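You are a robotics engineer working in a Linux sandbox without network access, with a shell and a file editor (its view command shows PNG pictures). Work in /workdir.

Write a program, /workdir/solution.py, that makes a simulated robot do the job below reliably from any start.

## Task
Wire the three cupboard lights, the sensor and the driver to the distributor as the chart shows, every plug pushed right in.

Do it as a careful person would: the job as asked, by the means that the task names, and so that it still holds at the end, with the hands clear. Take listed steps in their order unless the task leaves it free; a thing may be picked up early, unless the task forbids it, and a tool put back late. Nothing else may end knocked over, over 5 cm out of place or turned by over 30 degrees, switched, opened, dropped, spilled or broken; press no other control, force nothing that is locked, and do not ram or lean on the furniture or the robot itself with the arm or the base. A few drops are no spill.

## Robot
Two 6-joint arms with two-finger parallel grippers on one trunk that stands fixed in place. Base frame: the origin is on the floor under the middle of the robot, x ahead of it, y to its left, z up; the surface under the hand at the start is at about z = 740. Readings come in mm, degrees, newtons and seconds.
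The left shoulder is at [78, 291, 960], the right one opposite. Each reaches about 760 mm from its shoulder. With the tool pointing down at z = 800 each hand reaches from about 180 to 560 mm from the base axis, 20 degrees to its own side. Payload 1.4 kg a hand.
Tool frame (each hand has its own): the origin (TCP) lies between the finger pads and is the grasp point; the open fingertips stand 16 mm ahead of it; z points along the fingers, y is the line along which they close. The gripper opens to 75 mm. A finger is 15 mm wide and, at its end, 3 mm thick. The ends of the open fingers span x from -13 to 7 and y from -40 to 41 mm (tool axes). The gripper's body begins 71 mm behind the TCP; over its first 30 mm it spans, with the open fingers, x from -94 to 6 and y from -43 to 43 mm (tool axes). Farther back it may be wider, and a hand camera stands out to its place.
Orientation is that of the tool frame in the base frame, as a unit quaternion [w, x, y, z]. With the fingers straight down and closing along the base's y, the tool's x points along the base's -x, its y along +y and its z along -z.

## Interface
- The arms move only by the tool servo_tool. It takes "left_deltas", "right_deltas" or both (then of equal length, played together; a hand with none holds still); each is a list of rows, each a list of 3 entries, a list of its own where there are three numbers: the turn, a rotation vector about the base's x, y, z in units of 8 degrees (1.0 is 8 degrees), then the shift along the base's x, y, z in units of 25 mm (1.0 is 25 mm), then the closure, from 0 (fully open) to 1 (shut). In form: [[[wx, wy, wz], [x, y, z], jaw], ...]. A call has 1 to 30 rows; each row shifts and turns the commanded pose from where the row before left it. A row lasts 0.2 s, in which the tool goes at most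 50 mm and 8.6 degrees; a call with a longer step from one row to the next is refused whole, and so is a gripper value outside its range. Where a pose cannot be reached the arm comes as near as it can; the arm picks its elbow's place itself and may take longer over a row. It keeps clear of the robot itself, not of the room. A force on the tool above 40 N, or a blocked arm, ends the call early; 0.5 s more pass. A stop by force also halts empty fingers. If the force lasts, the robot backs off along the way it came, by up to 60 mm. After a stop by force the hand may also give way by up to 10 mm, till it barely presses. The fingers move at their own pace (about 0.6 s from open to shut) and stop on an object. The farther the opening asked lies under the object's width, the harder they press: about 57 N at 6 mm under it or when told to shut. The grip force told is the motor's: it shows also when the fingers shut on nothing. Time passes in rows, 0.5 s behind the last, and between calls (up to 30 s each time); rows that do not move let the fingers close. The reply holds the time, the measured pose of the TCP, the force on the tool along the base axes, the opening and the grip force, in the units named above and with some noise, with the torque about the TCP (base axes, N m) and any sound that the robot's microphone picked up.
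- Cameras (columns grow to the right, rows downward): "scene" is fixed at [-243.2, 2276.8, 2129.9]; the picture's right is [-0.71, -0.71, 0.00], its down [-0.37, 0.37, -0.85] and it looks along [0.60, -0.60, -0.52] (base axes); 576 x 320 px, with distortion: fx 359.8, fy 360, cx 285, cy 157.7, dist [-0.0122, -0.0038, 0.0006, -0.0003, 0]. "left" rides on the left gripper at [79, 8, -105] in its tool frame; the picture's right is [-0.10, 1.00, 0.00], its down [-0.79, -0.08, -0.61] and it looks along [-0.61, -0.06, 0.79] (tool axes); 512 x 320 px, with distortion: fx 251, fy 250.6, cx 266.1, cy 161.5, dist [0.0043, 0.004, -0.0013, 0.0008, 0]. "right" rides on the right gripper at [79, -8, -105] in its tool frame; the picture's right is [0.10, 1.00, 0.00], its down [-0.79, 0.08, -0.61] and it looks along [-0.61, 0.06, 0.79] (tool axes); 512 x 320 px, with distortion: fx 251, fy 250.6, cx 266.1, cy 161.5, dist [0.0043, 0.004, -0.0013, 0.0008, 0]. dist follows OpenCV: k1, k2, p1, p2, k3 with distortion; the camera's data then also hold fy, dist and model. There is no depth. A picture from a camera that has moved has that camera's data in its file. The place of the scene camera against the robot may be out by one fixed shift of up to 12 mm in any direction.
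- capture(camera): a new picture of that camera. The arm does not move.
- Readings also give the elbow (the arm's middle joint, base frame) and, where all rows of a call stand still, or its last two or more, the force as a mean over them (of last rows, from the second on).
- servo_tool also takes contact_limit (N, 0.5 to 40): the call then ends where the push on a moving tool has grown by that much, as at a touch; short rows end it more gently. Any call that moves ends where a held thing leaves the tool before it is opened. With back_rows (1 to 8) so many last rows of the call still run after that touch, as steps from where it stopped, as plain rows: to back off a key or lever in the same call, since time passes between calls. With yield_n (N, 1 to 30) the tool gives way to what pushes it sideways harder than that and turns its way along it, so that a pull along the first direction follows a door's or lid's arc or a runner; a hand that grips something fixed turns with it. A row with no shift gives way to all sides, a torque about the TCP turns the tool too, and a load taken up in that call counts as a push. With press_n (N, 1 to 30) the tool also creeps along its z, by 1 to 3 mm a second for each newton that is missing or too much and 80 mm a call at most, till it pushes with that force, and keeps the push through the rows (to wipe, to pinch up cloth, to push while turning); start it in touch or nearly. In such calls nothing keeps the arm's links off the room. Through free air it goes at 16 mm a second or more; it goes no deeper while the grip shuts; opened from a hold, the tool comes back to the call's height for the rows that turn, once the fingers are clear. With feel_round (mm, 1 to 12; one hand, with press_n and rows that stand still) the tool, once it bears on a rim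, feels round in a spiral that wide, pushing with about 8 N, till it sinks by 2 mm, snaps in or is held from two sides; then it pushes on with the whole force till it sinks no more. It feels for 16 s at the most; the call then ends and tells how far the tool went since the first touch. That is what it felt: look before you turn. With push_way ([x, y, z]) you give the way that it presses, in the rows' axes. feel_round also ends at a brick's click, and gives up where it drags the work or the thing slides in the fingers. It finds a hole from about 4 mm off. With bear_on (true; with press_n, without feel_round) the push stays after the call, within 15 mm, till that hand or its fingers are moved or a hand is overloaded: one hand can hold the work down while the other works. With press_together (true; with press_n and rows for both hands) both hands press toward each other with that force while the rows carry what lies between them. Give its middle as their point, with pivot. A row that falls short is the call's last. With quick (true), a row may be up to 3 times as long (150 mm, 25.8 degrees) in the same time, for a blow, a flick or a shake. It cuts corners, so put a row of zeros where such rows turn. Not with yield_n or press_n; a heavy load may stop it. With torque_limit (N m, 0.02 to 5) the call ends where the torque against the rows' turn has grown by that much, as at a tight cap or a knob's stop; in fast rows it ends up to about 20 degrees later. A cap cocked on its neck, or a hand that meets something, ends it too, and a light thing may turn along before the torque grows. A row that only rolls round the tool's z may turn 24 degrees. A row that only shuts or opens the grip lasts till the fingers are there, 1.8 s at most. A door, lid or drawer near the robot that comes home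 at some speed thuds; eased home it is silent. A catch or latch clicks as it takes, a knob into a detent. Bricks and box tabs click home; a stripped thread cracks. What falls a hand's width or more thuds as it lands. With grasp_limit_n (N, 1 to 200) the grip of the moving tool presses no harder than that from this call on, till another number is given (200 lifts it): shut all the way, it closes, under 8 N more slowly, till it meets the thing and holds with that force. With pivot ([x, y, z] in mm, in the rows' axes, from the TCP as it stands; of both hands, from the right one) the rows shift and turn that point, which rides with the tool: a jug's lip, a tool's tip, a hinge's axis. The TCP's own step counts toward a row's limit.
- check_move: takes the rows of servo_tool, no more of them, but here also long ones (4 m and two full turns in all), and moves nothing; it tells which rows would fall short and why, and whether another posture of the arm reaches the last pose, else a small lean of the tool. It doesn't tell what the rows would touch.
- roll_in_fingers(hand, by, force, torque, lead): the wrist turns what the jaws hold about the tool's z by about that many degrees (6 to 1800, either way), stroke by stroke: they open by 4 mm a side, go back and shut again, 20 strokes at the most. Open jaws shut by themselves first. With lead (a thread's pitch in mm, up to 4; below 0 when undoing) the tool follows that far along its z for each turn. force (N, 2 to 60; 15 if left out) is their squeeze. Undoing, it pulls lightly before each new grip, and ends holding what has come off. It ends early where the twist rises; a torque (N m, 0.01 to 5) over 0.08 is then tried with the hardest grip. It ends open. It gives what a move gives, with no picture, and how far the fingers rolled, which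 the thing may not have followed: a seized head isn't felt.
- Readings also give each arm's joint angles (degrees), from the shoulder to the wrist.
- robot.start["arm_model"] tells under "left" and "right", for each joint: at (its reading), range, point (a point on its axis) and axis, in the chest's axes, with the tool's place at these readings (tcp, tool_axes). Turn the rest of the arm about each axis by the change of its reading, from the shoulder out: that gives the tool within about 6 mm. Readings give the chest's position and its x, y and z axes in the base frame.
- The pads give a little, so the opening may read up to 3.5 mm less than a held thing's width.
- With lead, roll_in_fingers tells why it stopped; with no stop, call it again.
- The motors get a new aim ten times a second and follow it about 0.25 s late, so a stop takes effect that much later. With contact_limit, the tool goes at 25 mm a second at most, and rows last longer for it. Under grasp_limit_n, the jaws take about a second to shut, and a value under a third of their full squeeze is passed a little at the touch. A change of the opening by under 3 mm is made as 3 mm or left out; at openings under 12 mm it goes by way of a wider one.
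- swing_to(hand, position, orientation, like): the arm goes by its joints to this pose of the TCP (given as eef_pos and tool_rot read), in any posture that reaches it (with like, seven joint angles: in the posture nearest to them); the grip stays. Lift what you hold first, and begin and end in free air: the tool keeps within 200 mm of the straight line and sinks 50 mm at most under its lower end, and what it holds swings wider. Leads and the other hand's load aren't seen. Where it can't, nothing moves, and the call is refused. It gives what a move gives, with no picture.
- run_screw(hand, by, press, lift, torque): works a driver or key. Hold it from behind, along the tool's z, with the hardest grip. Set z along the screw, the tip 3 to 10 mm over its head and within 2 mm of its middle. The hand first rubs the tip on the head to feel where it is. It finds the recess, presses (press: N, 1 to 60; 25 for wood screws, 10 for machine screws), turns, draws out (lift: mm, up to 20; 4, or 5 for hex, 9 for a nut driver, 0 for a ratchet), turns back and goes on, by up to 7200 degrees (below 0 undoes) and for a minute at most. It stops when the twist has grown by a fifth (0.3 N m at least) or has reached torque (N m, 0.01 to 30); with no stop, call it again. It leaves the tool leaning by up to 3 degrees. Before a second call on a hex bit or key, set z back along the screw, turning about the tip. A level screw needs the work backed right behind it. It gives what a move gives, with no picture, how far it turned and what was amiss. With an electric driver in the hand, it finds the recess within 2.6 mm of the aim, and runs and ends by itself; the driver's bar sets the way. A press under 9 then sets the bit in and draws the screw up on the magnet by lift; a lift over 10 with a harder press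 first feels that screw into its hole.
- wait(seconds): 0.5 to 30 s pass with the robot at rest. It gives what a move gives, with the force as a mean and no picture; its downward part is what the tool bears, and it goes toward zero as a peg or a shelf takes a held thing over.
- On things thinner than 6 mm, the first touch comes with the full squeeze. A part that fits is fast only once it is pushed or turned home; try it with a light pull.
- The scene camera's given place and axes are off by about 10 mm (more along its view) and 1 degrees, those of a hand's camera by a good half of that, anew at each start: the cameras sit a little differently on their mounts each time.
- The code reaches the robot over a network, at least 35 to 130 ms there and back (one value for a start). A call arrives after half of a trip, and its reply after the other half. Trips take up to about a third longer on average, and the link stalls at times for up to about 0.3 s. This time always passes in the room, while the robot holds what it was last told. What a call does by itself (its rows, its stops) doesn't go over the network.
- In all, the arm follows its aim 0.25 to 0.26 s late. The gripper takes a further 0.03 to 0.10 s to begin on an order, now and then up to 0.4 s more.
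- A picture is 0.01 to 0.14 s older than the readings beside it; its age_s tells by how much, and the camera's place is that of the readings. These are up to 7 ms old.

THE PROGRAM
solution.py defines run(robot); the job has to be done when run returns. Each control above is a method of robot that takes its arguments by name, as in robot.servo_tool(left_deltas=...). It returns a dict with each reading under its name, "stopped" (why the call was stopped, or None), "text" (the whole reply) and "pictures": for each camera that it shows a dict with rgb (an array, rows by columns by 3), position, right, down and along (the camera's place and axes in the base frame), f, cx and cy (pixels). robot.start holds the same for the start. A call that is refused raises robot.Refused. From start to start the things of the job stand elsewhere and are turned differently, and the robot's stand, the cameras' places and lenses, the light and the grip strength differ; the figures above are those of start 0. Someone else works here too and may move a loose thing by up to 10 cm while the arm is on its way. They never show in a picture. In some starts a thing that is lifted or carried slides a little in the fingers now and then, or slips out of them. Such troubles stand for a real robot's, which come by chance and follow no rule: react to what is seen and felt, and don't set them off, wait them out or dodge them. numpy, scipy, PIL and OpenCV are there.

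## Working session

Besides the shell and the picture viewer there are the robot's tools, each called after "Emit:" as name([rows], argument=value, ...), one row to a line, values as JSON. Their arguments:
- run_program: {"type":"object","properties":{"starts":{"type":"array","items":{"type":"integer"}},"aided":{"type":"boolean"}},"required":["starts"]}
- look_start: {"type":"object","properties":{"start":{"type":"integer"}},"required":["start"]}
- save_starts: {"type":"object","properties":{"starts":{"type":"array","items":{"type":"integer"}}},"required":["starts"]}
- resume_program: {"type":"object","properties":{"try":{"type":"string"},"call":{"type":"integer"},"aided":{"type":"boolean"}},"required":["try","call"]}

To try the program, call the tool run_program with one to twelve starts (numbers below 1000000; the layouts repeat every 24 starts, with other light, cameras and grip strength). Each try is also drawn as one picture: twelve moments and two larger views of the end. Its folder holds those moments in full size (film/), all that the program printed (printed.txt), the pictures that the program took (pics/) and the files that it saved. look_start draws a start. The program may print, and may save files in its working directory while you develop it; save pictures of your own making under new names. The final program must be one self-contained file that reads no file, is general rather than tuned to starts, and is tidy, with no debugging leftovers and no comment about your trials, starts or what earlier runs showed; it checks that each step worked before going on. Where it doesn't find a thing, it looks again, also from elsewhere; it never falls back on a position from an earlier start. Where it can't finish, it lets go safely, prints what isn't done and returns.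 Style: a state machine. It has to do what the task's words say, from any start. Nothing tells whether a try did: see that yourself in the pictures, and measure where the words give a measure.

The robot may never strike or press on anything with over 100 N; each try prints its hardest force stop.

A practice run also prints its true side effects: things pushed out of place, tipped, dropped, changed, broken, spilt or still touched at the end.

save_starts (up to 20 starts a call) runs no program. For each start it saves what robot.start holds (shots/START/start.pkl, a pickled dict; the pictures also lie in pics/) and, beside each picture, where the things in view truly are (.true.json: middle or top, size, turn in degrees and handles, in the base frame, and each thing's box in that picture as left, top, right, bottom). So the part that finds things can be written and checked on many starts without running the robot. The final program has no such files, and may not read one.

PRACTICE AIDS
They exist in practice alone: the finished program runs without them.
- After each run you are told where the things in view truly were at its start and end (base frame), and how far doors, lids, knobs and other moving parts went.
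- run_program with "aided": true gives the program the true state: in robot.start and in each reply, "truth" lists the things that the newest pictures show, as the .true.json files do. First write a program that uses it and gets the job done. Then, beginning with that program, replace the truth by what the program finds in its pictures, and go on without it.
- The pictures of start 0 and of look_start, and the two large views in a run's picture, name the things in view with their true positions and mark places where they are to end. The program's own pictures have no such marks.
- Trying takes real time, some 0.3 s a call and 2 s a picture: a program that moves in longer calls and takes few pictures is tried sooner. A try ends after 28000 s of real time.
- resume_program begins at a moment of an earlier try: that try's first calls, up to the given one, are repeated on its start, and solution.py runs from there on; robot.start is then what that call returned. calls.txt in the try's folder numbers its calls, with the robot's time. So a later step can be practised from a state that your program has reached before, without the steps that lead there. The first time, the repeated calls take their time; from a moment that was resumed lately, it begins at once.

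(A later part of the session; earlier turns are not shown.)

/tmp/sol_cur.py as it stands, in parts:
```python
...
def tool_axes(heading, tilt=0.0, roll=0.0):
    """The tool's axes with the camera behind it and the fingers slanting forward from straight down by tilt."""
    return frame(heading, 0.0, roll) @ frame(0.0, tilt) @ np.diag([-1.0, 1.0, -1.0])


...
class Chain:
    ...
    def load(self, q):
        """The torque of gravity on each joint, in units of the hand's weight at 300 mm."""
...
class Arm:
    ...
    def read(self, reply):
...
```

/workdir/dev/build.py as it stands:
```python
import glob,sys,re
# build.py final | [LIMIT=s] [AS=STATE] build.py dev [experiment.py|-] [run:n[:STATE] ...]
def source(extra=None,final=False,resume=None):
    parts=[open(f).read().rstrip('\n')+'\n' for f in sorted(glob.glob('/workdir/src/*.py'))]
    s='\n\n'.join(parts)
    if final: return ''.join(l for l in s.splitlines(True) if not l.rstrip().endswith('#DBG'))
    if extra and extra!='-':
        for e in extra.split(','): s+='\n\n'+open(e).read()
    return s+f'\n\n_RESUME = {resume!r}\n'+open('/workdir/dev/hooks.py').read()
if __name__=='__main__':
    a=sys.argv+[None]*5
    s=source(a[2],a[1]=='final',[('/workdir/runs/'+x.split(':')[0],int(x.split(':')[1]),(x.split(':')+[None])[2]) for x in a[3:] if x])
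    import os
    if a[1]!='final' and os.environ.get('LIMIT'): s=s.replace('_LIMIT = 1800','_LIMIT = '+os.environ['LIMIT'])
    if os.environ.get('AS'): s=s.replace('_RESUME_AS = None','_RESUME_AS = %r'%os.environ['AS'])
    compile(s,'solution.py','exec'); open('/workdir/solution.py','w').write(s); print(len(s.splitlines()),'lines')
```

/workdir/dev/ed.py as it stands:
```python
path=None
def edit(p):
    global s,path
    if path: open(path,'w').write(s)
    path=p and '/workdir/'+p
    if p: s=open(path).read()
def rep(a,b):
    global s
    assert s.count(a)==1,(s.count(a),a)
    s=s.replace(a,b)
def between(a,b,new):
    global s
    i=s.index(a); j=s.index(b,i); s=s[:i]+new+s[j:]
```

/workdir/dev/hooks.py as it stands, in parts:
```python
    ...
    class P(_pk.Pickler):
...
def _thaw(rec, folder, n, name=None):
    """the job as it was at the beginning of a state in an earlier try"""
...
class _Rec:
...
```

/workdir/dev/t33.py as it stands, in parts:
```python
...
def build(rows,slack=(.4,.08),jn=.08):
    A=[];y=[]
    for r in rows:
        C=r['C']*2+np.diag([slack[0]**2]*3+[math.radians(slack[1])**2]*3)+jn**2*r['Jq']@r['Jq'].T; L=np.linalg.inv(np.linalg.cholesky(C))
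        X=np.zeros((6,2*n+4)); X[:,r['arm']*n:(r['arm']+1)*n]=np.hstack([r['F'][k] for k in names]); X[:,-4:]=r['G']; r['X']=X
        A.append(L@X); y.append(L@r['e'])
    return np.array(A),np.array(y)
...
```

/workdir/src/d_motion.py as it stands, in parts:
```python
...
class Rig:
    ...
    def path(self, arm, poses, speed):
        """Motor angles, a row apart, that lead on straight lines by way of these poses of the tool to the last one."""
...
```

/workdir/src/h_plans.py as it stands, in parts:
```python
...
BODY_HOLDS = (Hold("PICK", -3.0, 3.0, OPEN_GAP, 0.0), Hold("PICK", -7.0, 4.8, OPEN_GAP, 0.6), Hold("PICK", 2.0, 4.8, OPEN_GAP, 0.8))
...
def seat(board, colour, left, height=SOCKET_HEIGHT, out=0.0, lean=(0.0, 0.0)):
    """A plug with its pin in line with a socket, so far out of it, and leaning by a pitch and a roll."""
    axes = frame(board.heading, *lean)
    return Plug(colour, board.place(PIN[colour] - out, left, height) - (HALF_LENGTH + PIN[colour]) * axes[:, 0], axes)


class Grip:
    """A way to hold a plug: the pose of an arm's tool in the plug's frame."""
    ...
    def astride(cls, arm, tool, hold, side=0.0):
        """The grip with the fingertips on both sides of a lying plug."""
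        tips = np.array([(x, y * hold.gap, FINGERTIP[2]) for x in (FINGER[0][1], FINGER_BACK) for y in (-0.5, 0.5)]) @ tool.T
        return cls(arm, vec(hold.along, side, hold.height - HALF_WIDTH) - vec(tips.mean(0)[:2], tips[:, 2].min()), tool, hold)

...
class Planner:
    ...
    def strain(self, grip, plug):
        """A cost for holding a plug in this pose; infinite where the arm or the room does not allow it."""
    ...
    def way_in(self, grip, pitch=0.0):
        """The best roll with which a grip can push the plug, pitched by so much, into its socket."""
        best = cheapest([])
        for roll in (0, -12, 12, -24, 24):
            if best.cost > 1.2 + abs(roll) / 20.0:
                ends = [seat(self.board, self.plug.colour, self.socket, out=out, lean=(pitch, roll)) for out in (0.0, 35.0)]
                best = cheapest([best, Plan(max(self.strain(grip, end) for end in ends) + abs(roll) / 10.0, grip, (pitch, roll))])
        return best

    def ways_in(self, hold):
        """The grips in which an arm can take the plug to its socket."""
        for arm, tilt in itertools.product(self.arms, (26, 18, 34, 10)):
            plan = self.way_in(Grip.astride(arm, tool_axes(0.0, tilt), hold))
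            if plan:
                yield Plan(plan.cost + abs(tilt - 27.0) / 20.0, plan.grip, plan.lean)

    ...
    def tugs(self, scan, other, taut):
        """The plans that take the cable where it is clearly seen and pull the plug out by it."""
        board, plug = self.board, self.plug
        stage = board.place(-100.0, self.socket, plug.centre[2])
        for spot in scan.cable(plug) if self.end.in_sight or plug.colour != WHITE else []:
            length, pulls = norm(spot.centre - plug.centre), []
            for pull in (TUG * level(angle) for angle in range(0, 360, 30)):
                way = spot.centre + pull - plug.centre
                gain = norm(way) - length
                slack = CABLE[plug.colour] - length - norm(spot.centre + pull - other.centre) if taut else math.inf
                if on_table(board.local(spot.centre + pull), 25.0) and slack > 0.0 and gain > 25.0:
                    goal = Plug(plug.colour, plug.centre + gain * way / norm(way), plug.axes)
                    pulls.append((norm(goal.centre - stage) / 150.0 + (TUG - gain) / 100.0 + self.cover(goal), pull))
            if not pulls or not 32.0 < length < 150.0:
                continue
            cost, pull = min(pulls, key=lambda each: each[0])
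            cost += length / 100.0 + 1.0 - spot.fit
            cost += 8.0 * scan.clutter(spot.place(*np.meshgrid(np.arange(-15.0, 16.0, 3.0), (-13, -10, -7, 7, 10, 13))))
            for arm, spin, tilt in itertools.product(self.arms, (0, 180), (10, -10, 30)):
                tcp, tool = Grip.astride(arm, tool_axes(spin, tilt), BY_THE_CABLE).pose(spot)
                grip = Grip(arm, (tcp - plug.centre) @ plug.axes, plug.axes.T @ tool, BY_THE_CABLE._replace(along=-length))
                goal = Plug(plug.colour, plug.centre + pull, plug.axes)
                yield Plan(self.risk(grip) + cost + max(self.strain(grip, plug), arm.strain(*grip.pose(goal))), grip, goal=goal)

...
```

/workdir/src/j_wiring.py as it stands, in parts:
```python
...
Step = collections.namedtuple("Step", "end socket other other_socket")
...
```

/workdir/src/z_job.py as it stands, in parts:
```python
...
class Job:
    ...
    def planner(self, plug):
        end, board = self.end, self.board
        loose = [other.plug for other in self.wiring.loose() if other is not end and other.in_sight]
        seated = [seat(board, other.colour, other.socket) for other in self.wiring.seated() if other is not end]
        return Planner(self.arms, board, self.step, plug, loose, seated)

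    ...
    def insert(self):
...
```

```bash
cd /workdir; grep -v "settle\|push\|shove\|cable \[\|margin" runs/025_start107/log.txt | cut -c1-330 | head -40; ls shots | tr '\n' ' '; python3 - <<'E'
import json,glob
for f in glob.glob('/workdir/shots/11/pics/*scene*.true.json'):
    for t in json.load(open(f)).get('things',json.load(open(f))) : print(str(t)[:200])
E
```

```text
[0 0s] == SURVEY
[11 11s] tips [[188.4, 134.0], [333.1, 123.0]] [-3.59  2.02  2.59] [np.float64(0.46), np.float64(0.46)]
[22 24s] tips [[200.1, 135.5], [342.3, 146.8]] [ 3.26 -2.1   5.28] [np.float64(0.03), np.float64(0.03)]
[22 24s] board [ 495.25 -330.93    0.  ] -45.0 0.69334084
[66 90s] board [ 494.77 -331.24    0.  ] -45.55 [-0.12 -0.57 -0.01  0.29] 79 68 0.47
[66 90s] board [ 494.77 -331.25    0.  ] -45.54 [ 0.   -0.    0.    0.29] 79 68 0.47
[66 90s] board [ 494.77 -331.25    0.  ] -45.54 [-0.    0.   -0.    0.29] 79 68 0.46
[66 90s] survey [999, 1683] 68 [ 0.55 -0.76 -0.03 -1.   -0.96  1.18  0.29  0.09  1.75  4.38 -0.73 -0.43 -0.46  1.09  0.79] [-0.7  -0.53  0.63  1.14  1.24 -1.5   0.15 -0.04  1.96  4.09 -0.14  0.16  0.54  1.02  2.16]
[66 90s] == CHART
[68 93s]    lamp 297.0 [ 1.   -0.91  0.17  0.11  0.14] [-0.18  0.01  0.17]
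[68 93s]    digit [0.73 0.77 0.94 0.71]
[68 93s]    lamp 213.0 [-0.92  1.    0.21 -0.12 -0.15] [ 0.23  0.11 -0.35]
[68 93s]    digit [0.97 0.55 0.77 0.8 ]
[68 93s]    lamp -223.0 [-0.01  0.46  0.98 -0.06 -0.07] [-0.09  0.21 -0.12]
[68 93s]    digit [0.69 0.56 0.66 0.96]
[68 93s] chart {297.0: '3', 213.0: '1', -223.0: '4'}
[71 101s]    lamp 297.0 [ 0.99 -0.91  0.18  0.12  0.13] [-0.18  0.01  0.17]
[71 101s]    digit [0.72 0.75 0.93 0.69]
[71 101s]    lamp 213.0 [-0.88  1.    0.2  -0.13 -0.14] [ 0.23  0.11 -0.35]
[71 101s]    digit [0.95 0.57 0.76 0.77]
[71 101s]    lamp -223.0 [ 0.07  0.45  0.98 -0.06 -0.06] [-0.09  0.21 -0.12]
[71 101s]    digit [0.66 0.53 0.62 0.94]
[71 101s] chart {297.0: '3', 213.0: '1', -223.0: '4'}
[71 101s] == SCAN
[87 124s] scan white 6 [([-196.0, -86.0], -140, 2.0, 1.7), ([-90.0, -151.0], -135, 1.9, 1.5), ([-147.0, 379.0], 36, 1.3, 0.7), ([-27.0, 360.0], 45, 1.1, 0.9), ([-100.0, 324.0], 46, 1.1, 0.8), ([-20.0, -114.0], -134, 1.0, 1.0)]
[87 124s] scan black 2 [([-70.0, -6.0], -136, 1.6, 1.3), ([-65.0, 296.0], 41, 0.9, 0.8)]
[87 124s] scan red 1 [([-130.0, -261.0], 98, 1.9, 1.5)]
[87 124s] == CHOOSE
[87 124s] plan black [-70.  -6.] -136 to 80.0 right cost 2.9 z [-0.17  0.   -0.98] rev  along -3 roll 0.0 goal ([-56.0, 110.0], -56)
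[87 124s] == INSPECT
[90 135s] inspect [(array([1.95, 1.11, 0.  ]), 1.5, 1.41, 1.39)]
[90 135s] plan black [-69.  -8.] -135 to 80.0 right cost 3.0 z [-0.17  0.   -0.98] rev  along -3 roll 0.0 goal ([-56.0, 110.0], -55)
[90 135s] == PICK
[94 142s] down [ 0.66 -0.14  0.95] [0.3 0.2 2.1]
[96 144s] shut [-0.45 -1.19  0.52] [-0.05 -0.13 -0.3 ] 12.2 [0.9 0.  1.6]
[97 147s] == LAY
[101 160s] == SCAN
[117 184s] scan white 6 [([-196.0, -87.0], -142, 2.1, 1.6), ([-90.0, -152.0], -135, 1.9, 1.6), ([-26.0, 361.0], 45, 1.4, 0.8), ([-148.0, 379.0], 36, 1.3, 0.6), ([-21.0, -114.0], -135, 1.1, 0.9), ([-99.0, 324.0], 46, 1.1, 0.5)]
[117 184s] scan black 2 [([-62.0, 101.0], -74, 1.3, 1.2), ([-55.0, 340.0], 10, 0.8, 0.8)]
[117 184s] scan red 1 [([-131.0, -261.0], 103, 1.9, 1.8)]
0 1 10 11 12 13 14 15 16 17 18 19 2 20 21 22 23 24 25 26 27 28 29 3 30 31 32 33 34 35 4 5 6 7 8 9 {'name': 'white lead', 'centre': [486.0, -97.0, 742.0], 'corners': [[319.0, -232.0, 746.0], [655.0, 36.0, 746.0], [655.0, 36.0, 746.0], [319.0, -232.0, 746.0]], 'top_z': 746.0, 'box': [424, 177, 472, 
{'name': 'white plug', 'centre': [302.0, -246.0, 746.0], 'size': [13.0, 13.0, 46.0], 'yaw': 28.0, 'tilt': 90, 'foot_top_z': [740.0, 753.0]}
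{'name': 'white lead', 'centre': [571.0, -217.0, 742.0], 'corners': [[422.0, -372.0, 746.0], [422.0, -372.0, 746.0], [721.0, -63.0, 746.0], [721.0, -63.0, 746.0]], 'top_z': 746.0, 'box': [409, 163, 44
{'name': 'white plug', 'centre': [407.0, -388.0, 746.0], 'size': [13.0, 13.0, 46.0], 'yaw': 26.0, 'tilt': 90, 'foot_top_z': [740.0, 753.0]}
{'name': 'white lead', 'centre': [495.0, -194.0, 742.0], 'corners': [[347.0, -350.0, 746.0], [347.0, -350.0, 746.0], [643.0, -38.0, 746.0], [643.0, -38.0, 746.0]], 'top_z': 746.0, 'box': [423, 166, 46
{'name': 'white plug', 'centre': [332.0, -365.0, 746.0], 'size': [13.0, 13.0, 46.0], 'yaw': 31.0, 'tilt': 90, 'foot_top_z': [740.0, 753.0]}
{'name': 'black lead', 'centre': [559.0, -173.0, 743.0], 'corners': [[464.0, -262.0, 746.0], [464.0, -262.0, 746.0], [651.0, -82.0, 746.0], [651.0, -82.0, 746.0]], 'top_z': 746.0}
{'name': 'black plug', 'centre': [447.0, -278.0, 746.0], 'size': [13.0, 13.0, 51.0], 'yaw': 55.0, 'tilt': 90, 'foot_top_z': [740.0, 753.0]}
{'name': 'red lead', 'centre': [310.0, -446.0, 747.0], 'corners': [[261.0, -488.0, 742.0], [400.0, -423.0, 771.0], [383.0, -406.0, 764.0], [231.0, -434.0, 746.0]], 'top_z': 771.0}
{'name': 'red plug', 'centre': [226.0, -413.0, 746.0], 'size': [13.0, 13.0, 46.0], 'yaw': 6.0, 'tilt': 90, 'foot_top_z': [740.0, 753.0]}
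```

View /workdir/runs/025_start107/film.png

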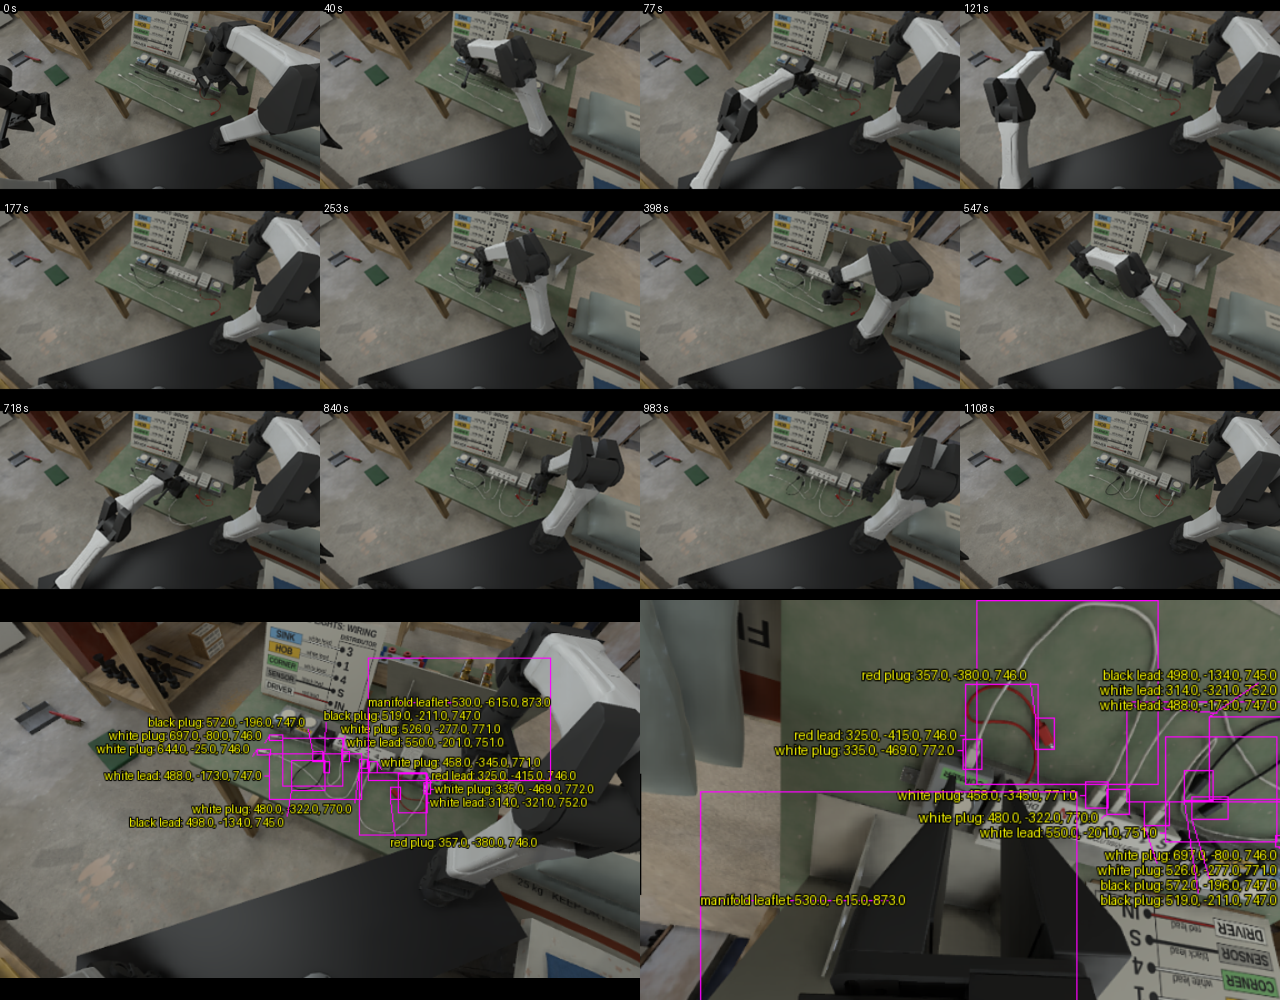

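```bash
cd /workdir && cat > dev/t52.py <<'E'
"""t52.py RUN N: ways into the far sockets"""
import sys,types; sys.path.insert(0,'/workdir/dev'); import build,numpy as np,itertools
m=types.ModuleType('sol'); exec(compile(build.source(),'cur','exec'),m.__dict__)
d='/workdir/runs/'+sys.argv[1]; n=int(sys.argv[2]); rec=m._Rec(None,(d,n)); job,name=m._thaw(rec,d,n,'CHOOSE')
end=job.wiring.ends[0]
for socket in (139.,213.,297.):
  job.step=m.Step(end,socket,None,0.); job.end=end; P=job.planner(end.plug)
  for arm in job.arms:
    rows=[]
    for tilt in (10,18,26,34,42,50,56):
        g=m.Grip.astride(arm,m.tool_axes(0.,tilt),m.BODY_HOLDS[0])
        rows.append([max(P.strain(g,m.seat(job.board,'white',socket,out=o,lean=(0,r))) for o in (0,35)) for r in (-60,-52,-44,-36,-24,-12,0,12,24,36,48)])
    if np.isfinite(rows).any(): print(socket,arm.hand); print('\n'.join(' '.join('%4.1f'%x if x<99 else '   .' for x in r) for r in rows))
E
python3 dev/t52.py 025_start107 87
```

```text
139.0 right
   .    .    .    .    .    .    .  0.2    .    .    .
   .    .    .    .    .    .  0.9  0.1    .    .    .
   .    .    .    .    .    .  0.2  0.1  0.1  0.1    .
   .    .    .    .    .  1.3  0.1  0.1  0.1  0.1  0.1
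   .    .    .    .    .  0.4  0.1  0.1  0.1  0.1  0.1
   .    .    .    .  1.8  0.1  0.1  0.1  0.1  0.1  0.2
   .    .    .    .    .  0.2  0.1  0.1    .    .    .
213.0 right
   .    .    .    .    .    .    .    .    .    .    .
   .    .    .    .    .    .    .    .    .    .    .
   .    .    .    .    .    .    .  0.8  0.1  0.1    .
   .    .    .    .    .    .    .  0.2  0.1  0.1  0.1
   .    .    .    .    .    .  2.1  0.1  0.1  0.1  0.1
   .    .    .    .    .    .  0.8  0.1  0.1  0.1  0.1
   .    .    .    .    .    .  0.4  0.1    .    .    .
297.0 right
   .    .    .    .    .    .    .    .    .    .    .
   .    .    .    .    .    .    .    .    .    .    .
   .    .    .    .    .    .    .    .    .  0.4    .
   .    .    .    .    .    .    .    .  3.3  0.2  0.1
   .    .    .    .    .    .    .    .  1.2  0.1  0.1
   .    .    .    .    .    .    .    .  0.9  0.1  0.1
   .    .    .    .    .    .    .    .    .    .    .
```

```bash
cd /workdir && cat > /tmp/e.py <<'E'
exec(open('/workdir/dev/ed.py').read())
edit('src/h_plans.py')
rep('for roll in (0, -12, 12, -24, 24):','for roll in (0, -12, 12, -24, 24, -36, 36):')
rep('itertools.product(self.arms, (26, 18, 34, 10))','itertools.product(self.arms, (26, 18, 34, 10, 42))')
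rep('itertools.product(self.arms, (0, 180), (10, -10, 30)):','itertools.product(self.arms, (0, 180), (10, -10, 30, 42)):')
edit(None)
E
python3 /tmp/e.py; grep "== CHOOSE\|plan \|TROUBLE" runs/025_start107/log.txt | cut -c1-150 | sed -n 28,60p
```

```text
[377 645s] == CHOOSE
[377 645s] plan red [-131. -261.] 101 to -80.0 right cost 5.2 z [-0.17  0.24 -0.96]   along -7 roll 0.0 goal ([-56.0, -110.0], -39)
[379 654s] plan red [-128. -267.] 103 to -80.0 right cost 6.1 z [ 0.17  0.24 -0.96] rev  along -3 roll 0.0 goal ([-46.0, -110.0], 53)
[407 709s] == CHOOSE
[407 709s] plan white [-185. -220.] -83 to -223.0 left cost 8.1 z [ 0.67 -0.18 -0.72]   along -7 roll 0.0 goal ([-185.0, -160.0], -83)
[407 709s] plan white [-185. -220.] -83 to -223.0 left cost 8.1 z [ 0.67 -0.18 -0.72]   along -7 roll 0.0 goal ([-185.0, -160.0], -83)
[408 717s] TROUBLE PICK the left arm was stopped: out of reach
[411 721s] TROUBLE SCAN the left arm was stopped: out of reach
[429 746s] == CHOOSE
[429 746s] plan white [-186. -220.] -83 to -223.0 left cost 10.7 z [ 0.67 -0.18 -0.72]   along -7 roll 0.0 goal ([-176.0, -143.0], -63)
[429 746s] plan white [-186. -220.] -83 to -223.0 left cost 10.7 z [ 0.67 -0.18 -0.72]   along -7 roll 0.0 goal ([-176.0, -143.0], -63)
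[447 786s] == CHOOSE
[447 786s] plan white [-178. -146.] -63 to -223.0 right cost 0.8 z [ 0.31  0.   -0.95]   along -3 roll 0 goal None
[450 794s] plan white [-176. -149.] -65 to -223.0 right cost 0.8 z [ 0.31  0.   -0.95]   along -3 roll 0 goal None
[492 861s] == CHOOSE
[492 861s] plan black [-63. 333.] 7 to 139.0 right cost 4.3 z [ 0.67  0.18 -0.72]   along -3 roll 0.0 goal ([-46.0, 139.0], -43)
[496 873s] plan black [-62. 331.] 1 to 139.0 right cost 4.3 z [ 0.67  0.18 -0.72]   along -3 roll 0.0 goal ([-46.0, 139.0], -49)
[521 921s] == CHOOSE
[521 921s] plan white [-34. 309.] 56 to 213.0 right cost 12.8 z [ 0.5  -0.21 -0.84]   along -35 roll 0.0 goal ([-74.0, 229.0], 56)
[525 934s] TROUBLE INSPECT no hand can take the white plug
[543 961s] == CHOOSE
[543 961s] plan white [-32. 310.] 58 to 213.0 right cost 14.2 z [ 0.5  -0.21 -0.84]   along -35 roll 0.0 goal ([-73.0, 232.0], 38)
[547 974s] TROUBLE INSPECT no hand can take the white plug
[565 1001s] == CHOOSE
[565 1001s] plan white [-34. 311.] 58 to 213.0 right cost 13.9 z [ 0.5  -0.21 -0.84]   along -35 roll 0.0 goal ([-74.0, 231.0], 58)
[569 1014s] TROUBLE INSPECT no hand can take the white plug
[585 1039s] == CHOOSE
[585 1039s] plan white [-33. 309.] 58 to 213.0 right cost 13.3 z [ 0.5  -0.21 -0.84]   along -35 roll 0.0 goal ([-73.0, 229.0], 58)
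[589 1052s] TROUBLE INSPECT no hand can take the white plug
[607 1079s] == CHOOSE
[607 1079s] TROUBLE CHOOSE no hand can take the white plug
[622 1103s] == CHOOSE
[622 1103s] TROUBLE CHOOSE no hand can take the white plug
```

```bash
cd /workdir && LIMIT=2200 python3 dev/build.py dev && rm -rf old/src032 && cp -r src old/src032
```

```text
2389 lines
```

Emit:
run_program(starts=[193,194,195,196,198,199,203,206,207,209,211,212])

```text
start 193: the program ran to its end; ended at 1054 s after 639 calls; force stops 0; side effects: none; picture: runs/032_start193/film.png
truly, at the start (base frame, mm): white lead middle [303.0, 142.0, 742.0]; white plug middle [313.0, 377.0, 746.0], turned -88.0 degrees; white plug middle [304.0, -93.0, 746.0], turned 80.0 degrees; white lead middle [297.0, 76.0, 743.0]; white plug middle [355.0, 299.0, 746.0], turned -122.0 degrees; white plug middle [266.0, -149.0, 746.0], turned 58.0 degrees; white lead middle [411.0, 118.0, 742.0]; white plug middle [441.0, 352.0, 746.0], turned -110.0 degrees; white plug middle [379.0, -117.0, 746.0], turned 61.0 degrees; black lead middle [419.0, 73.0, 744.0]; black plug middle [402.0, 224.0, 746.0], turned -88.0 degrees; black plug middle [424.0, -79.0, 746.0], turned 136.0 degrees; red lead middle [410.0, -192.0, 747.0]; red plug middle [306.0, -226.0, 746.0], turned 56.0 degrees
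truly, at the end (base frame, mm): white lead middle [373.0, 167.0, 752.0]; white plug middle [468.0, 325.0, 771.0], turned -125.0 degrees; white plug middle [468.0, 12.0, 771.0], turned 1.0 degrees; white lead middle [349.0, -101.0, 752.0]; white plug middle [468.0, -20.0, 771.0], turned 122.0 degrees; white plug middle [467.0, -195.0, 771.0], turned -155.0 degrees; white lead middle [422.0, 150.0, 752.0]; white plug middle [468.0, 241.0, 771.0], turned -90.0 degrees; white plug middle [468.0, 76.0, 772.0], turned -161.0 degrees; black lead middle [410.0, 166.0, 774.0]; black plug middle [470.0, 167.0, 771.0], turned -90.0 degrees; black plug middle [470.0, 108.0, 771.0], turned 90.0 degrees; red lead middle [405.0, -86.0, 757.0]; red plug middle [468.0, -52.0, 771.0], turned -55.0 degrees; blue rag middle [38.0, -629.0, 843.0], its own corners [[143.0, -509.0, 843.0], [-75.0, -523.0, 844.0], [-62.0, -742.0, 843.0], [155.0, -729.0, 844.0]], 100% lying open
Done: all nine plugs are in.

start 194: the program ran to its end; ended at 1258 s after 767 calls; force stops 0; side effects: none; picture: runs/032_start194/film.png
truly, at the start (base frame, mm): white lead middle [349.0, 94.0, 742.0]; white plug middle [393.0, 324.0, 746.0], turned -95.0 degrees; white plug middle [307.0, -138.0, 746.0], turned 74.0 degrees; white lead middle [364.0, 30.0, 743.0]; white plug middle [342.0, 264.0, 746.0], turned -79.0 degrees; white plug middle [360.0, -204.0, 746.0], turned 56.0 degrees; white lead middle [416.0, 101.0, 742.0]; white plug middle [458.0, 333.0, 746.0], turned -138.0 degrees; white plug middle [373.0, -132.0, 746.0], turned 86.0 degrees; black lead middle [441.0, 27.0, 744.0]; black plug middle [390.0, 170.0, 747.0], turned -65.0 degrees; black plug middle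 [471.0, -124.0, 746.0], turned -180.0 degrees; red lead middle [434.0, -286.0, 747.0]; red plug middle [350.0, -299.0, 746.0], turned 65.0 degrees
truly, at the end (base frame, mm): white lead middle [371.0, 69.0, 754.0]; white plug middle [468.0, -88.0, 771.0], turned 4.0 degrees; white lead middle [439.0, -162.0, 754.0]; white plug middle [468.0, -120.0, 771.0], turned -161.0 degrees; white plug middle [468.0, -295.0, 771.0], turned 176.0 degrees; white lead middle [355.0, 84.0, 751.0]; white plug middle [468.0, 141.0, 771.0], turned 24.0 degrees; white plug middle [468.0, -24.0, 771.0], turned 22.0 degrees; black lead middle [425.0, 12.0, 757.0]; black plug middle [470.0, 67.0, 771.0], turned 158.0 degrees; black plug middle [470.0, 8.0, 771.0], turned -168.0 degrees; red lead middle [405.0, -180.0, 752.0]; red plug middle [468.0, -152.0, 771.0], turned -68.0 degrees; blue rag middle [38.0, -729.0, 843.0], its own corners [[142.0, -609.0, 843.0], [-75.0, -623.0, 844.0], [-63.0, -842.0, 843.0], [155.0, -829.0, 844.0]], 100% lying open
Could not look closely at the plug: the white plug is not where it was.
Could not look closely at the plug: the white plug is not where it was.
Done: all nine plugs are in.

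start 195: the program ran to its end; ended at 1071 s after 640 calls; force stops 0; side effects: none; picture: runs/032_start195/film.png
truly, at the start (base frame, mm): white lead middle [288.0, 134.0, 742.0]; white plug middle [303.0, 369.0, 746.0], turned -87.0 degrees; white plug middle [275.0, -102.0, 746.0], turned 76.0 degrees; white lead middle [331.0, 143.0, 742.0]; white plug middle [340.0, 379.0, 746.0], turned -101.0 degrees; white plug middle [323.0, -93.0, 746.0], turned 68.0 degrees; white lead middle [372.0, 145.0, 742.0]; white plug middle [371.0, 381.0, 746.0], turned -111.0 degrees; white plug middle [373.0, -92.0, 746.0], turned 73.0 degrees; black lead middle [466.0, 146.0, 743.0]; black plug middle [457.0, 299.0, 746.0], turned -109.0 degrees; black plug middle [472.0, -8.0, 746.0], turned 104.0 degrees; red lead middle [413.0, -193.0, 747.0]; red plug middle [312.0, -223.0, 746.0], turned 51.0 degrees; wiring chart middle [711.0, 307.0, 872.0], turned -85.0 degrees
truly, at the end (base frame, mm): white lead middle [348.0, -111.0, 753.0]; white plug middle [468.0, -20.0, 771.0], turned 119.0 degrees; white plug middle [468.0, -195.0, 771.0], turned -93.0 degrees; white lead middle [372.0, 170.0, 752.0]; white plug middle [468.0, 12.0, 771.0], turned 49.0 degrees; white lead middle [412.0, 186.0, 754.0]; white plug middle [468.0, 76.0, 771.0], turned 95.0 degrees; black lead middle [395.0, 156.0, 755.0]; black plug middle [470.0, 167.0, 771.0], turned 146.0 degrees; black plug middle [470.0, 108.0, 771.0], turned 93.0 degrees; red lead middle [404.0, -87.0, 758.0]; red plug middle [468.0, -52.0, 772.0], turned -161.0 degrees; blue rag middle [38.0, -629.0, 843.0], its own corners [[142.0, -509.0, 843.0], [-75.0, -523.0, 844.0], [-63.0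, -742.0, 843.0], [155.0, -729.0, 844.0]], 100% lying open
Done: all nine plugs are in.

start 196: the program ran to its end; ended at 1514 s after 934 calls; force stops 0; side effects: none; picture: runs/032_start196/film.png
truly, at the start (base frame, mm): white lead middle [325.0, 50.0, 742.0]; white plug middle [318.0, 287.0, 746.0], turned -82.0 degrees; white plug middle [333.0, -186.0, 746.0], turned 81.0 degrees; white lead middle [455.0, 22.0, 742.0]; white plug middle [399.0, 251.0, 746.0], turned -91.0 degrees; white plug middle [507.0, -207.0, 746.0], turned 92.0 degrees; white lead middle [488.0, -18.0, 743.0]; white plug middle [511.0, 217.0, 746.0], turned -141.0 degrees; white plug middle [446.0, -249.0, 746.0], turned 157.0 degrees; black lead middle [484.0, -7.0, 744.0]; black plug middle [460.0, 141.0, 746.0], turned 20.0 degrees; black plug middle [453.0, -154.0, 746.0], turned 56.0 degrees; red lead middle [465.0, -236.0, 747.0]; red plug middle [367.0, -247.0, 746.0], turned 75.0 degrees; blue rag middle [88.0, -679.0, 843.0], its own corners [[192.0, -559.0, 843.0], [-25.0, -573.0, 844.0], [-13.0, -792.0, 843.0], [205.0, -779.0, 844.0]], 100% lying open
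truly, at the end (base frame, mm): white lead middle [399.0, -159.0, 755.0]; white plug middle [518.0, -70.0, 771.0], turned 149.0 degrees; white plug middle [518.0, -245.0, 771.0], turned -12.0 degrees; white lead middle [466.0, 93.0, 751.0]; white plug middle [518.0, -39.0, 771.0], turned -19.0 degrees; white lead middle [467.0, 89.0, 751.0]; white plug middle [518.0, 191.0, 770.0], turned -42.0 degrees; white plug middle [518.0, 26.0, 771.0], turned -75.0 degrees; black lead middle [439.0, 100.0, 757.0]; black plug middle [520.0, 117.0, 771.0], turned -157.0 degrees; black plug middle [520.0, 58.0, 771.0], turned 35.0 degrees; red lead middle [505.0, -102.0, 764.0]; red plug middle [518.0, -102.0, 771.0], turned 90.0 degrees; blue rag middle [88.0, -679.0, 843.0], its own corners [[192.0, -559.0, 843.0], [-25.0, -573.0, 844.0], [-13.0, -792.0, 843.0], [205.0, -779.0, 844.0]], 100% lying open
Could not pick up the plug: something lies under the fingers.
Could not look closely at the plug: the red plug is not where it was.
Could not see how the plug sits in the fingers: it hangs askew in the fingers.
Could not look closely at the plug: the red plug is not where it was.
Could not plug it in: the plug does not go home.
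Done: all nine plugs are in.

start 198: the program ran to its end; ended at 1257 s after 763 calls; force stops 0; side effects: none; picture: runs/032_start198/film.png
truly, at the start (base frame, mm): white lead middle [373.0, 156.0, 743.0]; white plug middle [443.0, 379.0, 746.0], turned -77.0 degrees; white plug middle [307.0, -68.0, 747.0], turned 81.0 degrees; white lead middle [312.0, 76.0, 742.0]; white plug middle [272.0, 309.0, 746.0], turned -89.0 degrees; white plug middle [355.0, -155.0, 746.0], turned 77.0 degrees; white lead middle [370.0, 151.0, 743.0]; white plug middle [366.0, 386.0, 746.0], turned -83.0 degrees; white plug middle [366.0, -84.0, 746.0], turned 77.0 degrees; black lead middle [440.0, 36.0, 743.0]; black plug middle [471.0, 187.0, 746.0], turned -124.0 degrees; black plug middle [407.0, -114.0, 746.0], turned 89.0 degrees; red lead middle [434.0, -202.0, 747.0]; red plug middle [351.0, -254.0, 746.0], turned 44.0 degrees
truly, at the end (base frame, mm): white lead middle [392.0, 146.0, 753.0]; white plug middle [468.0, 241.0, 772.0], turned -171.0 degrees; white plug middle [468.0, 76.0, 771.0], turned 45.0 degrees; white lead middle [349.0, -106.0, 752.0]; white plug middle [468.0, -20.0, 771.0], turned 92.0 degrees; white plug middle [468.0, -195.0, 770.0], turned -7.0 degrees; white lead middle [375.0, 170.0, 753.0]; white plug middle [468.0, 325.0, 771.0], turned -64.0 degrees; white plug middle [468.0, 12.0, 771.0], turned 136.0 degrees; black lead middle [387.0, 141.0, 759.0]; black plug middle [470.0, 167.0, 771.0], turned 176.0 degrees; black plug middle [470.0, 108.0, 771.0], turned -8.0 degrees; red lead middle [405.0, -87.0, 758.0]; red plug middle [468.0, -52.0, 771.0], turned -161.0 degrees; blue rag middle [38.0,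 -629.0, 843.0], its own corners [[143.0, -509.0, 843.0], [-75.0, -523.0, 844.0], [-62.0, -742.0, 843.0], [155.0, -729.0, 844.0]], 100% lying open
Could not see how the plug sits in the fingers: it hangs askew in the fingers.
Could not pick up the plug: something lies under the fingers.
Done: all nine plugs are in.

start 199: the program ran to its end; ended at 1104 s after 674 calls; force stops 0; side effects: none; picture: runs/032_start199/film.png
truly, at the start (base frame, mm): white lead middle [261.0, 41.0, 742.0]; white plug middle [261.0, 277.0, 746.0], turned -84.0 degrees; white plug middle [263.0, -196.0, 746.0], turned 80.0 degrees; white lead middle [302.0, 104.0, 742.0]; white plug middle [323.0, 340.0, 746.0], turned -104.0 degrees; white plug middle [283.0, -131.0, 746.0], turned 66.0 degrees; white lead middle [431.0, 89.0, 742.0]; white plug middle [468.0, 322.0, 746.0], turned -138.0 degrees; white plug middle [393.0, -144.0, 746.0], turned 53.0 degrees; black lead middle [470.0, 94.0, 743.0]; black plug middle [469.0, 247.0, 746.0], turned -179.0 degrees; black plug middle [473.0, -60.0, 746.0], turned 159.0 degrees; red lead middle [420.0, -190.0, 747.0]; red plug middle [330.0, -206.0, 746.0], turned 47.0 degrees
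truly, at the end (base frame, mm): white lead middle [348.0, -105.0, 753.0]; white plug middle [468.0, -20.0, 771.0], turned -112.0 degrees; white plug middle [468.0, -195.0, 771.0], turned -162.0 degrees; white lead middle [371.0, 169.0, 752.0]; white plug middle [468.0, 324.0, 771.0], turned -50.0 degrees; white plug middle [468.0, 12.0, 771.0], turned -82.0 degrees; white lead middle [424.0, 142.0, 753.0]; white plug middle [468.0, 241.0, 771.0], turned -113.0 degrees; white plug middle [468.0, 76.0, 771.0], turned -114.0 degrees; black lead middle [392.0, 150.0, 757.0]; black plug middle [470.0, 167.0, 771.0], turned -108.0 degrees; black plug middle [470.0, 108.0, 771.0], turned -64.0 degrees; red lead middle [405.0, -86.0, 760.0]; red plug middle [468.0, -52.0, 772.0], turned -179.0 degrees; blue rag middle [38.0, -629.0, 843.0], its own corners [[142.0, -509.0, 843.0], [-75.0, -523.0, 844.0], [-63.0, -742.0, 843.0], [155.0, -729.0, 844.0]], 100% lying open
Done: all nine plugs are in.

start 203: the program ran to its end; ended at 1163 s after 658 calls; force stops 0; side effects: none; picture: runs/032_start203/film.png
truly, at the start (base frame, mm): white lead middle [486.0, -97.0, 742.0]; white plug middle [302.0, -246.0, 746.0], turned 28.0 degrees; white lead middle [571.0, -217.0, 742.0]; white plug middle [407.0, -388.0, 746.0], turned 26.0 degrees; white lead middle [495.0, -194.0, 742.0]; white plug middle [332.0, -365.0, 746.0], turned 31.0 degrees; black lead middle [559.0, -173.0, 743.0]; black plug middle [668.0, -66.0, 746.0], turned -158.0 degrees; black plug middle [447.0, -278.0, 746.0], turned 55.0 degrees; red lead middle [310.0, -446.0, 747.0]; red plug middle [226.0, -413.0, 746.0], turned 6.0 degrees; manifold leaflet middle [530.0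, -615.0, 873.0], turned 45.0 degrees
truly, at the end (base frame, mm): white lead middle [314.0, -320.0, 752.0]; white plug middle [458.0, -345.0, 771.0], turned 134.0 degrees; white plug middle [335.0, -469.0, 771.0], turned -44.0 degrees; white lead middle [547.0, -205.0, 753.0]; white plug middle [695.0, -88.0, 746.0], turned -32.0 degrees; white plug middle [526.0, -277.0, 772.0], turned 139.0 degrees; white lead middle [482.0, -157.0, 748.0]; white plug middle [649.0, -21.0, 746.0], turned -74.0 degrees; white plug middle [481.0, -322.0, 772.0], turned 158.0 degrees; black lead middle [495.0, -142.0, 745.0]; black plug middle [571.0, -192.0, 746.0], turned 164.0 degrees; black plug middle [520.0, -221.0, 746.0], turned 127.0 degrees; red lead middle [326.0, -418.0, 746.0]; red plug middle [359.0, -386.0, 746.0], turned -94.0 degrees; manifold leaflet middle [530.0, -615.0, 873.0], turned 45.0 degrees
Could not look closely at the plug: the white plug is not where it was.
Could not bring the plug out by its cable: the fingers did not close on the cable.
Could not choose the next plug: no hand can take the white plug.
Could not choose the next plug: no hand can take the white plug.
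Could not choose the next plug: no hand can take the white plug.
Could not choose the next plug: no hand can take the white plug.
Could not choose the next plug: no hand can take the white plug.
Could not find the loose plugs: the left arm was stopped: out of reach.
Could not choose the next plug: no hand can take the white plug.
Could not choose the next plug: no hand can take the white plug.
Could not find the loose plugs: the left arm was stopped: out of reach.
Could not choose the next plug: no hand can take the white plug.
Could not choose the next plug: no hand can take the white plug.
Not done: these plugs are not right in: white, white, black, black, red.

start 206: the program ran to its end; ended at 1139 s after 709 calls; force stops 0; side effects: none; picture: runs/032_start206/film.png
truly, at the start (base frame, mm): white lead middle [353.0, 39.0, 742.0]; white plug middle [306.0, 270.0, 746.0], turned -69.0 degrees; white plug middle [401.0, -193.0, 746.0], turned 89.0 degrees; white lead middle [417.0, 160.0, 743.0]; white plug middle [469.0, 390.0, 746.0], turned -93.0 degrees; white plug middle [350.0, -65.0, 747.0], turned 69.0 degrees; white lead middle [371.0, 128.0, 742.0]; white plug middle [339.0, 361.0, 746.0], turned -107.0 degrees; white plug middle [406.0, -105.0, 746.0], turned 88.0 degrees; black lead middle [440.0, 82.0, 744.0]; black plug middle [391.0, 227.0, 747.0], turned -69.0 degrees; black plug middle [470.0, -68.0, 746.0], turned -158.0 degrees; red lead middle [418.0, -189.0, 747.0]; red plug middle [321.0, -207.0, 746.0], turned 75.0 degrees; blue rag middle [38.0, -629.0, 843.0], its own corners [[142.0, -509.0, 843.0], [-75.0, -523.0, 844.0], [-63.0, -742.0, 843.0], [155.0, -729.0, 844.0]], 100% lying open
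truly, at the end (base frame, mm): white lead middle [348.0, -109.0, 753.0]; white plug middle [468.0, -20.0, 771.0], turned -63.0 degrees; white plug middle [467.0, -195.0, 771.0], turned -135.0 degrees; white lead middle [406.0, 167.0, 756.0]; white plug middle [468.0, 76.0, 771.0], turned 97.0 degrees; white lead middle [395.0, 172.0, 751.0]; white plug middle [468.0, 12.0, 771.0], turned 88.0 degrees; black lead middle [387.0, 140.0, 757.0]; black plug middle [470.0, 167.0, 771.0], turned 135.0 degrees; black plug middle [470.0, 108.0, 771.0], turned 21.0 degrees; red lead middle [404.0, -86.0, 757.0]; red plug middle [468.0, -52.0, 772.0], turned -160.0 degrees; blue rag middle [38.0, -629.0, 843.0], its own corners [[142.0, -509.0, 843.0], [-75.0, -523.0, 844.0], [-63.0, -742.0, 843.0], [155.0, -729.0, 844.0]], 100% lying open
Could not see how the plug sits in the fingers: it hangs askew in the fingers.
Done: all nine plugs are in.

start 207: the program ran to its end; ended at 1045 s after 635 calls; force stops 0; side effects: none; picture: runs/032_start207/film.png
truly, at the start (base frame, mm): white lead middle [321.0, 155.0, 742.0]; white plug middle [328.0, 391.0, 746.0], turned -78.0 degrees; white plug middle [310.0, -81.0, 746.0], turned 75.0 degrees; white lead middle [303.0, 65.0, 743.0]; white plug middle [326.0, 299.0, 750.0], turned 4.0 degrees; white plug middle [281.0, -171.0, 746.0], turned 20.0 degrees; white lead middle [376.0, 69.0, 742.0]; white plug middle [366.0, 305.0, 746.0], turned -109.0 degrees; white plug middle [385.0, -168.0, 746.0], turned 75.0 degrees; black lead middle [437.0, 57.0, 743.0]; black plug middle [446.0, 210.0, 746.0], turned -115.0 degrees; black plug middle [426.0, -96.0, 746.0], turned 97.0 degrees; red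 lead middle [426.0, -235.0, 747.0]; red plug middle [341.0, -237.0, 746.0], turned 55.0 degrees; manifold leaflet middle [709.0, -210.0, 873.0], turned 90.0 degrees
truly, at the end (base frame, mm): white lead middle [382.0, 118.0, 751.0]; white plug middle [468.0, -38.0, 771.0], turned -74.0 degrees; white lead middle [348.0, -155.0, 752.0]; white plug middle [468.0, -70.0, 771.0], turned -112.0 degrees; white plug middle [468.0, -245.0, 770.0], turned -2.0 degrees; white lead middle [413.0, 94.0, 755.0]; white plug middle [468.0, 191.0, 771.0], turned -63.0 degrees; white plug middle [467.0, 25.0, 771.0], turned -95.0 degrees; black lead middle [387.0, 95.0, 758.0]; black plug middle [470.0, 117.0, 771.0], turned -64.0 degrees; black plug middle [470.0, 58.0, 771.0], turned -56.0 degrees; red lead middle [406.0, -133.0, 755.0]; red plug middle [468.0, -102.0, 771.0], turned -17.0 degrees; blue rag middle [38.0, -679.0, 843.0], its own corners [[142.0, -559.0, 843.0], [-75.0, -573.0, 844.0], [-63.0, -792.0, 843.0], [155.0, -779.0, 844.0]], 100% lying open
Done: all nine plugs are in.

start 209: the program ran to its end; ended at 1241 s after 717 calls; force stops 0; side effects: none; picture: runs/032_start209/film.png
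truly, at the start (base frame, mm): white lead middle [371.0, 158.0, 743.0]; white plug middle [426.0, 388.0, 746.0], turned -68.0 degrees; white plug middle [304.0, -68.0, 746.0], turned 18.0 degrees; white lead middle [328.0, 100.0, 742.0]; white plug middle [325.0, 336.0, 746.0], turned -102.0 degrees; white plug middle [336.0, -135.0, 746.0], turned 66.0 degrees; white lead middle [312.0, 53.0, 744.0]; white plug middle [264.0, 283.0, 746.0], turned -101.0 degrees; white plug middle [379.0, -172.0, 746.0], turned -144.0 degrees; black lead middle [445.0, 73.0, 743.0]; black plug middle [420.0, 224.0, 746.0], turned -103.0 degrees; black plug middle [468.0, -79.0, 746.0], turned 110.0 degrees; red lead middle [415.0, -199.0, 747.0]; red plug middle [318.0, -240.0, 746.0], turned 24.0 degrees
truly, at the end (base frame, mm): white lead middle [388.0, 136.0, 750.0]; white plug middle [468.0, 241.0, 771.0], turned 128.0 degrees; white plug middle [468.0, 76.0, 770.0], turned 28.0 degrees; white lead middle [382.0, 170.0, 751.0]; white plug middle [468.0, 325.0, 771.0], turned 12.0 degrees; white plug middle [468.0, 12.0, 771.0], turned 56.0 degrees; white lead middle [415.0, -41.0, 754.0]; white plug middle [468.0, -20.0, 771.0], turned 137.0 degrees; white plug middle [468.0, -194.0, 771.0], turned 88.0 degrees; black lead middle [387.0, 142.0, 760.0]; black plug middle [470.0, 167.0, 771.0], turned 128.0 degrees; black plug middle [470.0, 108.0, 771.0], turned 13.0 degrees; red lead middle [405.0, -93.0, 758.0]; red plug middle [468.0, -52.0, 771.0], turned -105.0 degrees; blue rag middle [38.0, -629.0, 843.0], its own corners [[143.0, -509.0, 843.0], [-75.0, -523.0, 844.0], [-62.0, -742.0, 843.0], [155.0, -729.0, 844.0]], 100% lying open
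Done: all nine plugs are in.

start 211: the program ran to its end; ended at 1013 s after 628 calls; force stops 0; side effects: none; picture: runs/032_start211/film.png
truly, at the start (base frame, mm): white lead middle [279.0, 34.0, 742.0]; white plug middle [289.0, 270.0, 746.0], turned -86.0 degrees; white plug middle [270.0, -203.0, 746.0], turned 77.0 degrees; white lead middle [327.0, 133.0, 742.0]; white plug middle [297.0, 368.0, 746.0], turned -91.0 degrees; white plug middle [357.0, -101.0, 746.0], turned 78.0 degrees; white lead middle [372.0, 131.0, 742.0]; white plug middle [335.0, 365.0, 746.0], turned -102.0 degrees; white plug middle [409.0, -102.0, 746.0], turned 82.0 degrees; black lead middle [431.0, 107.0, 743.0]; black plug middle [414.0, 260.0, 746.0], turned -106.0 degrees; black plug middle [446.0, -46.0, 746.0], turned 107.0 degrees; red lead middle [428.0, -204.0, 747.0]; red plug middle [345.0, -248.0, 746.0], turned 21.0 degrees
truly, at the end (base frame, mm): white lead middle [348.0, -106.0, 754.0]; white plug middle [468.0, -20.0, 771.0], turned 120.0 degrees; white plug middle [468.0, -195.0, 771.0], turned -175.0 degrees; white lead middle [372.0, 170.0, 753.0]; white plug middle [468.0, 325.0, 772.0], turned -179.0 degrees; white plug middle [468.0, 12.0, 771.0], turned 78.0 degrees; white lead middle [410.0, 158.0, 752.0]; white plug middle [468.0, 241.0, 771.0], turned 39.0 degrees; white plug middle [468.0, 76.0, 771.0], turned 142.0 degrees; black lead middle [388.0, 145.0, 759.0]; black plug middle [470.0, 167.0, 771.0], turned 159.0 degrees; black plug middle [470.0, 108.0, 771.0], turned 71.0 degrees; red lead middle [407.0, -99.0, 760.0]; red plug middle [468.0, -52.0, 772.0], turned 171.0 degrees; blue rag middle [38.0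, -629.0, 843.0], its own corners [[142.0, -509.0, 843.0], [-75.0, -523.0, 844.0], [-63.0, -742.0, 843.0], [155.0, -729.0, 844.0]], 100% lying open
Done: all nine plugs are in.

start 212: the program ran to its end; ended at 1235 s after 771 calls; force stops 0; side effects: none; picture: runs/032_start212/film.png
truly, at the start (base frame, mm): white lead middle [331.0, 200.0, 742.0]; white plug middle [336.0, 436.0, 746.0], turned -76.0 degrees; white plug middle [332.0, -36.0, 746.0], turned 78.0 degrees; white lead middle [400.0, 99.0, 743.0]; white plug middle [349.0, 328.0, 746.0], turned -65.0 degrees; white plug middle [468.0, -125.0, 746.0], turned 47.0 degrees; white lead middle [440.0, 130.0, 742.0]; white plug middle [466.0, 363.0, 746.0], turned -109.0 degrees; white plug middle [406.0, -101.0, 746.0], turned 57.0 degrees; black lead middle [465.0, 117.0, 743.0]; black plug middle [467.0, 271.0, 746.0], turned -113.0 degrees; black plug middle [460.0, -36.0, 746.0], turned 98.0 degrees; red lead middle [414.0, -187.0, 747.0]; red plug middle [319.0, -194.0, 746.0], turned 66.0 degrees; blue rag middle [38.0, -629.0, 843.0], its own corners [[142.0, -509.0, 843.0], [-75.0, -523.0, 844.0], [-63.0, -742.0, 843.0], [155.0, -729.0, 844.0]], 100% lying open
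truly, at the end (base frame, mm): white lead middle [348.0, -107.0, 753.0]; white plug middle [468.0, -20.0, 771.0], turned 79.0 degrees; white plug middle [468.0, -195.0, 771.0], turned -44.0 degrees; white lead middle [411.0, 143.0, 751.0]; white plug middle [468.0, 11.0, 771.0], turned 54.0 degrees; white lead middle [424.0, 145.0, 754.0]; white plug middle [468.0, 76.0, 771.0], turned 144.0 degrees; black lead middle [388.0, 142.0, 757.0]; black plug middle [470.0, 167.0, 771.0], turned 174.0 degrees; black plug middle [470.0, 108.0, 771.0], turned 71.0 degrees; red lead middle [459.0, -57.0, 767.0]; red plug middle [466.0, -53.0, 770.0], turned 91.0 degrees; blue rag middle [38.0, -629.0, 843.0], its own corners [[142.0, -509.0, 843.0], [-75.0, -523.0, 844.0], [-63.0, -742.0, 843.0], [155.0, -729.0, 844.0]], 100% lying open
Could not pick up the plug: something lies under the fingers.
Could not pick up the plug: something lies under the fingers.
Done: all nine plugs are in.
```

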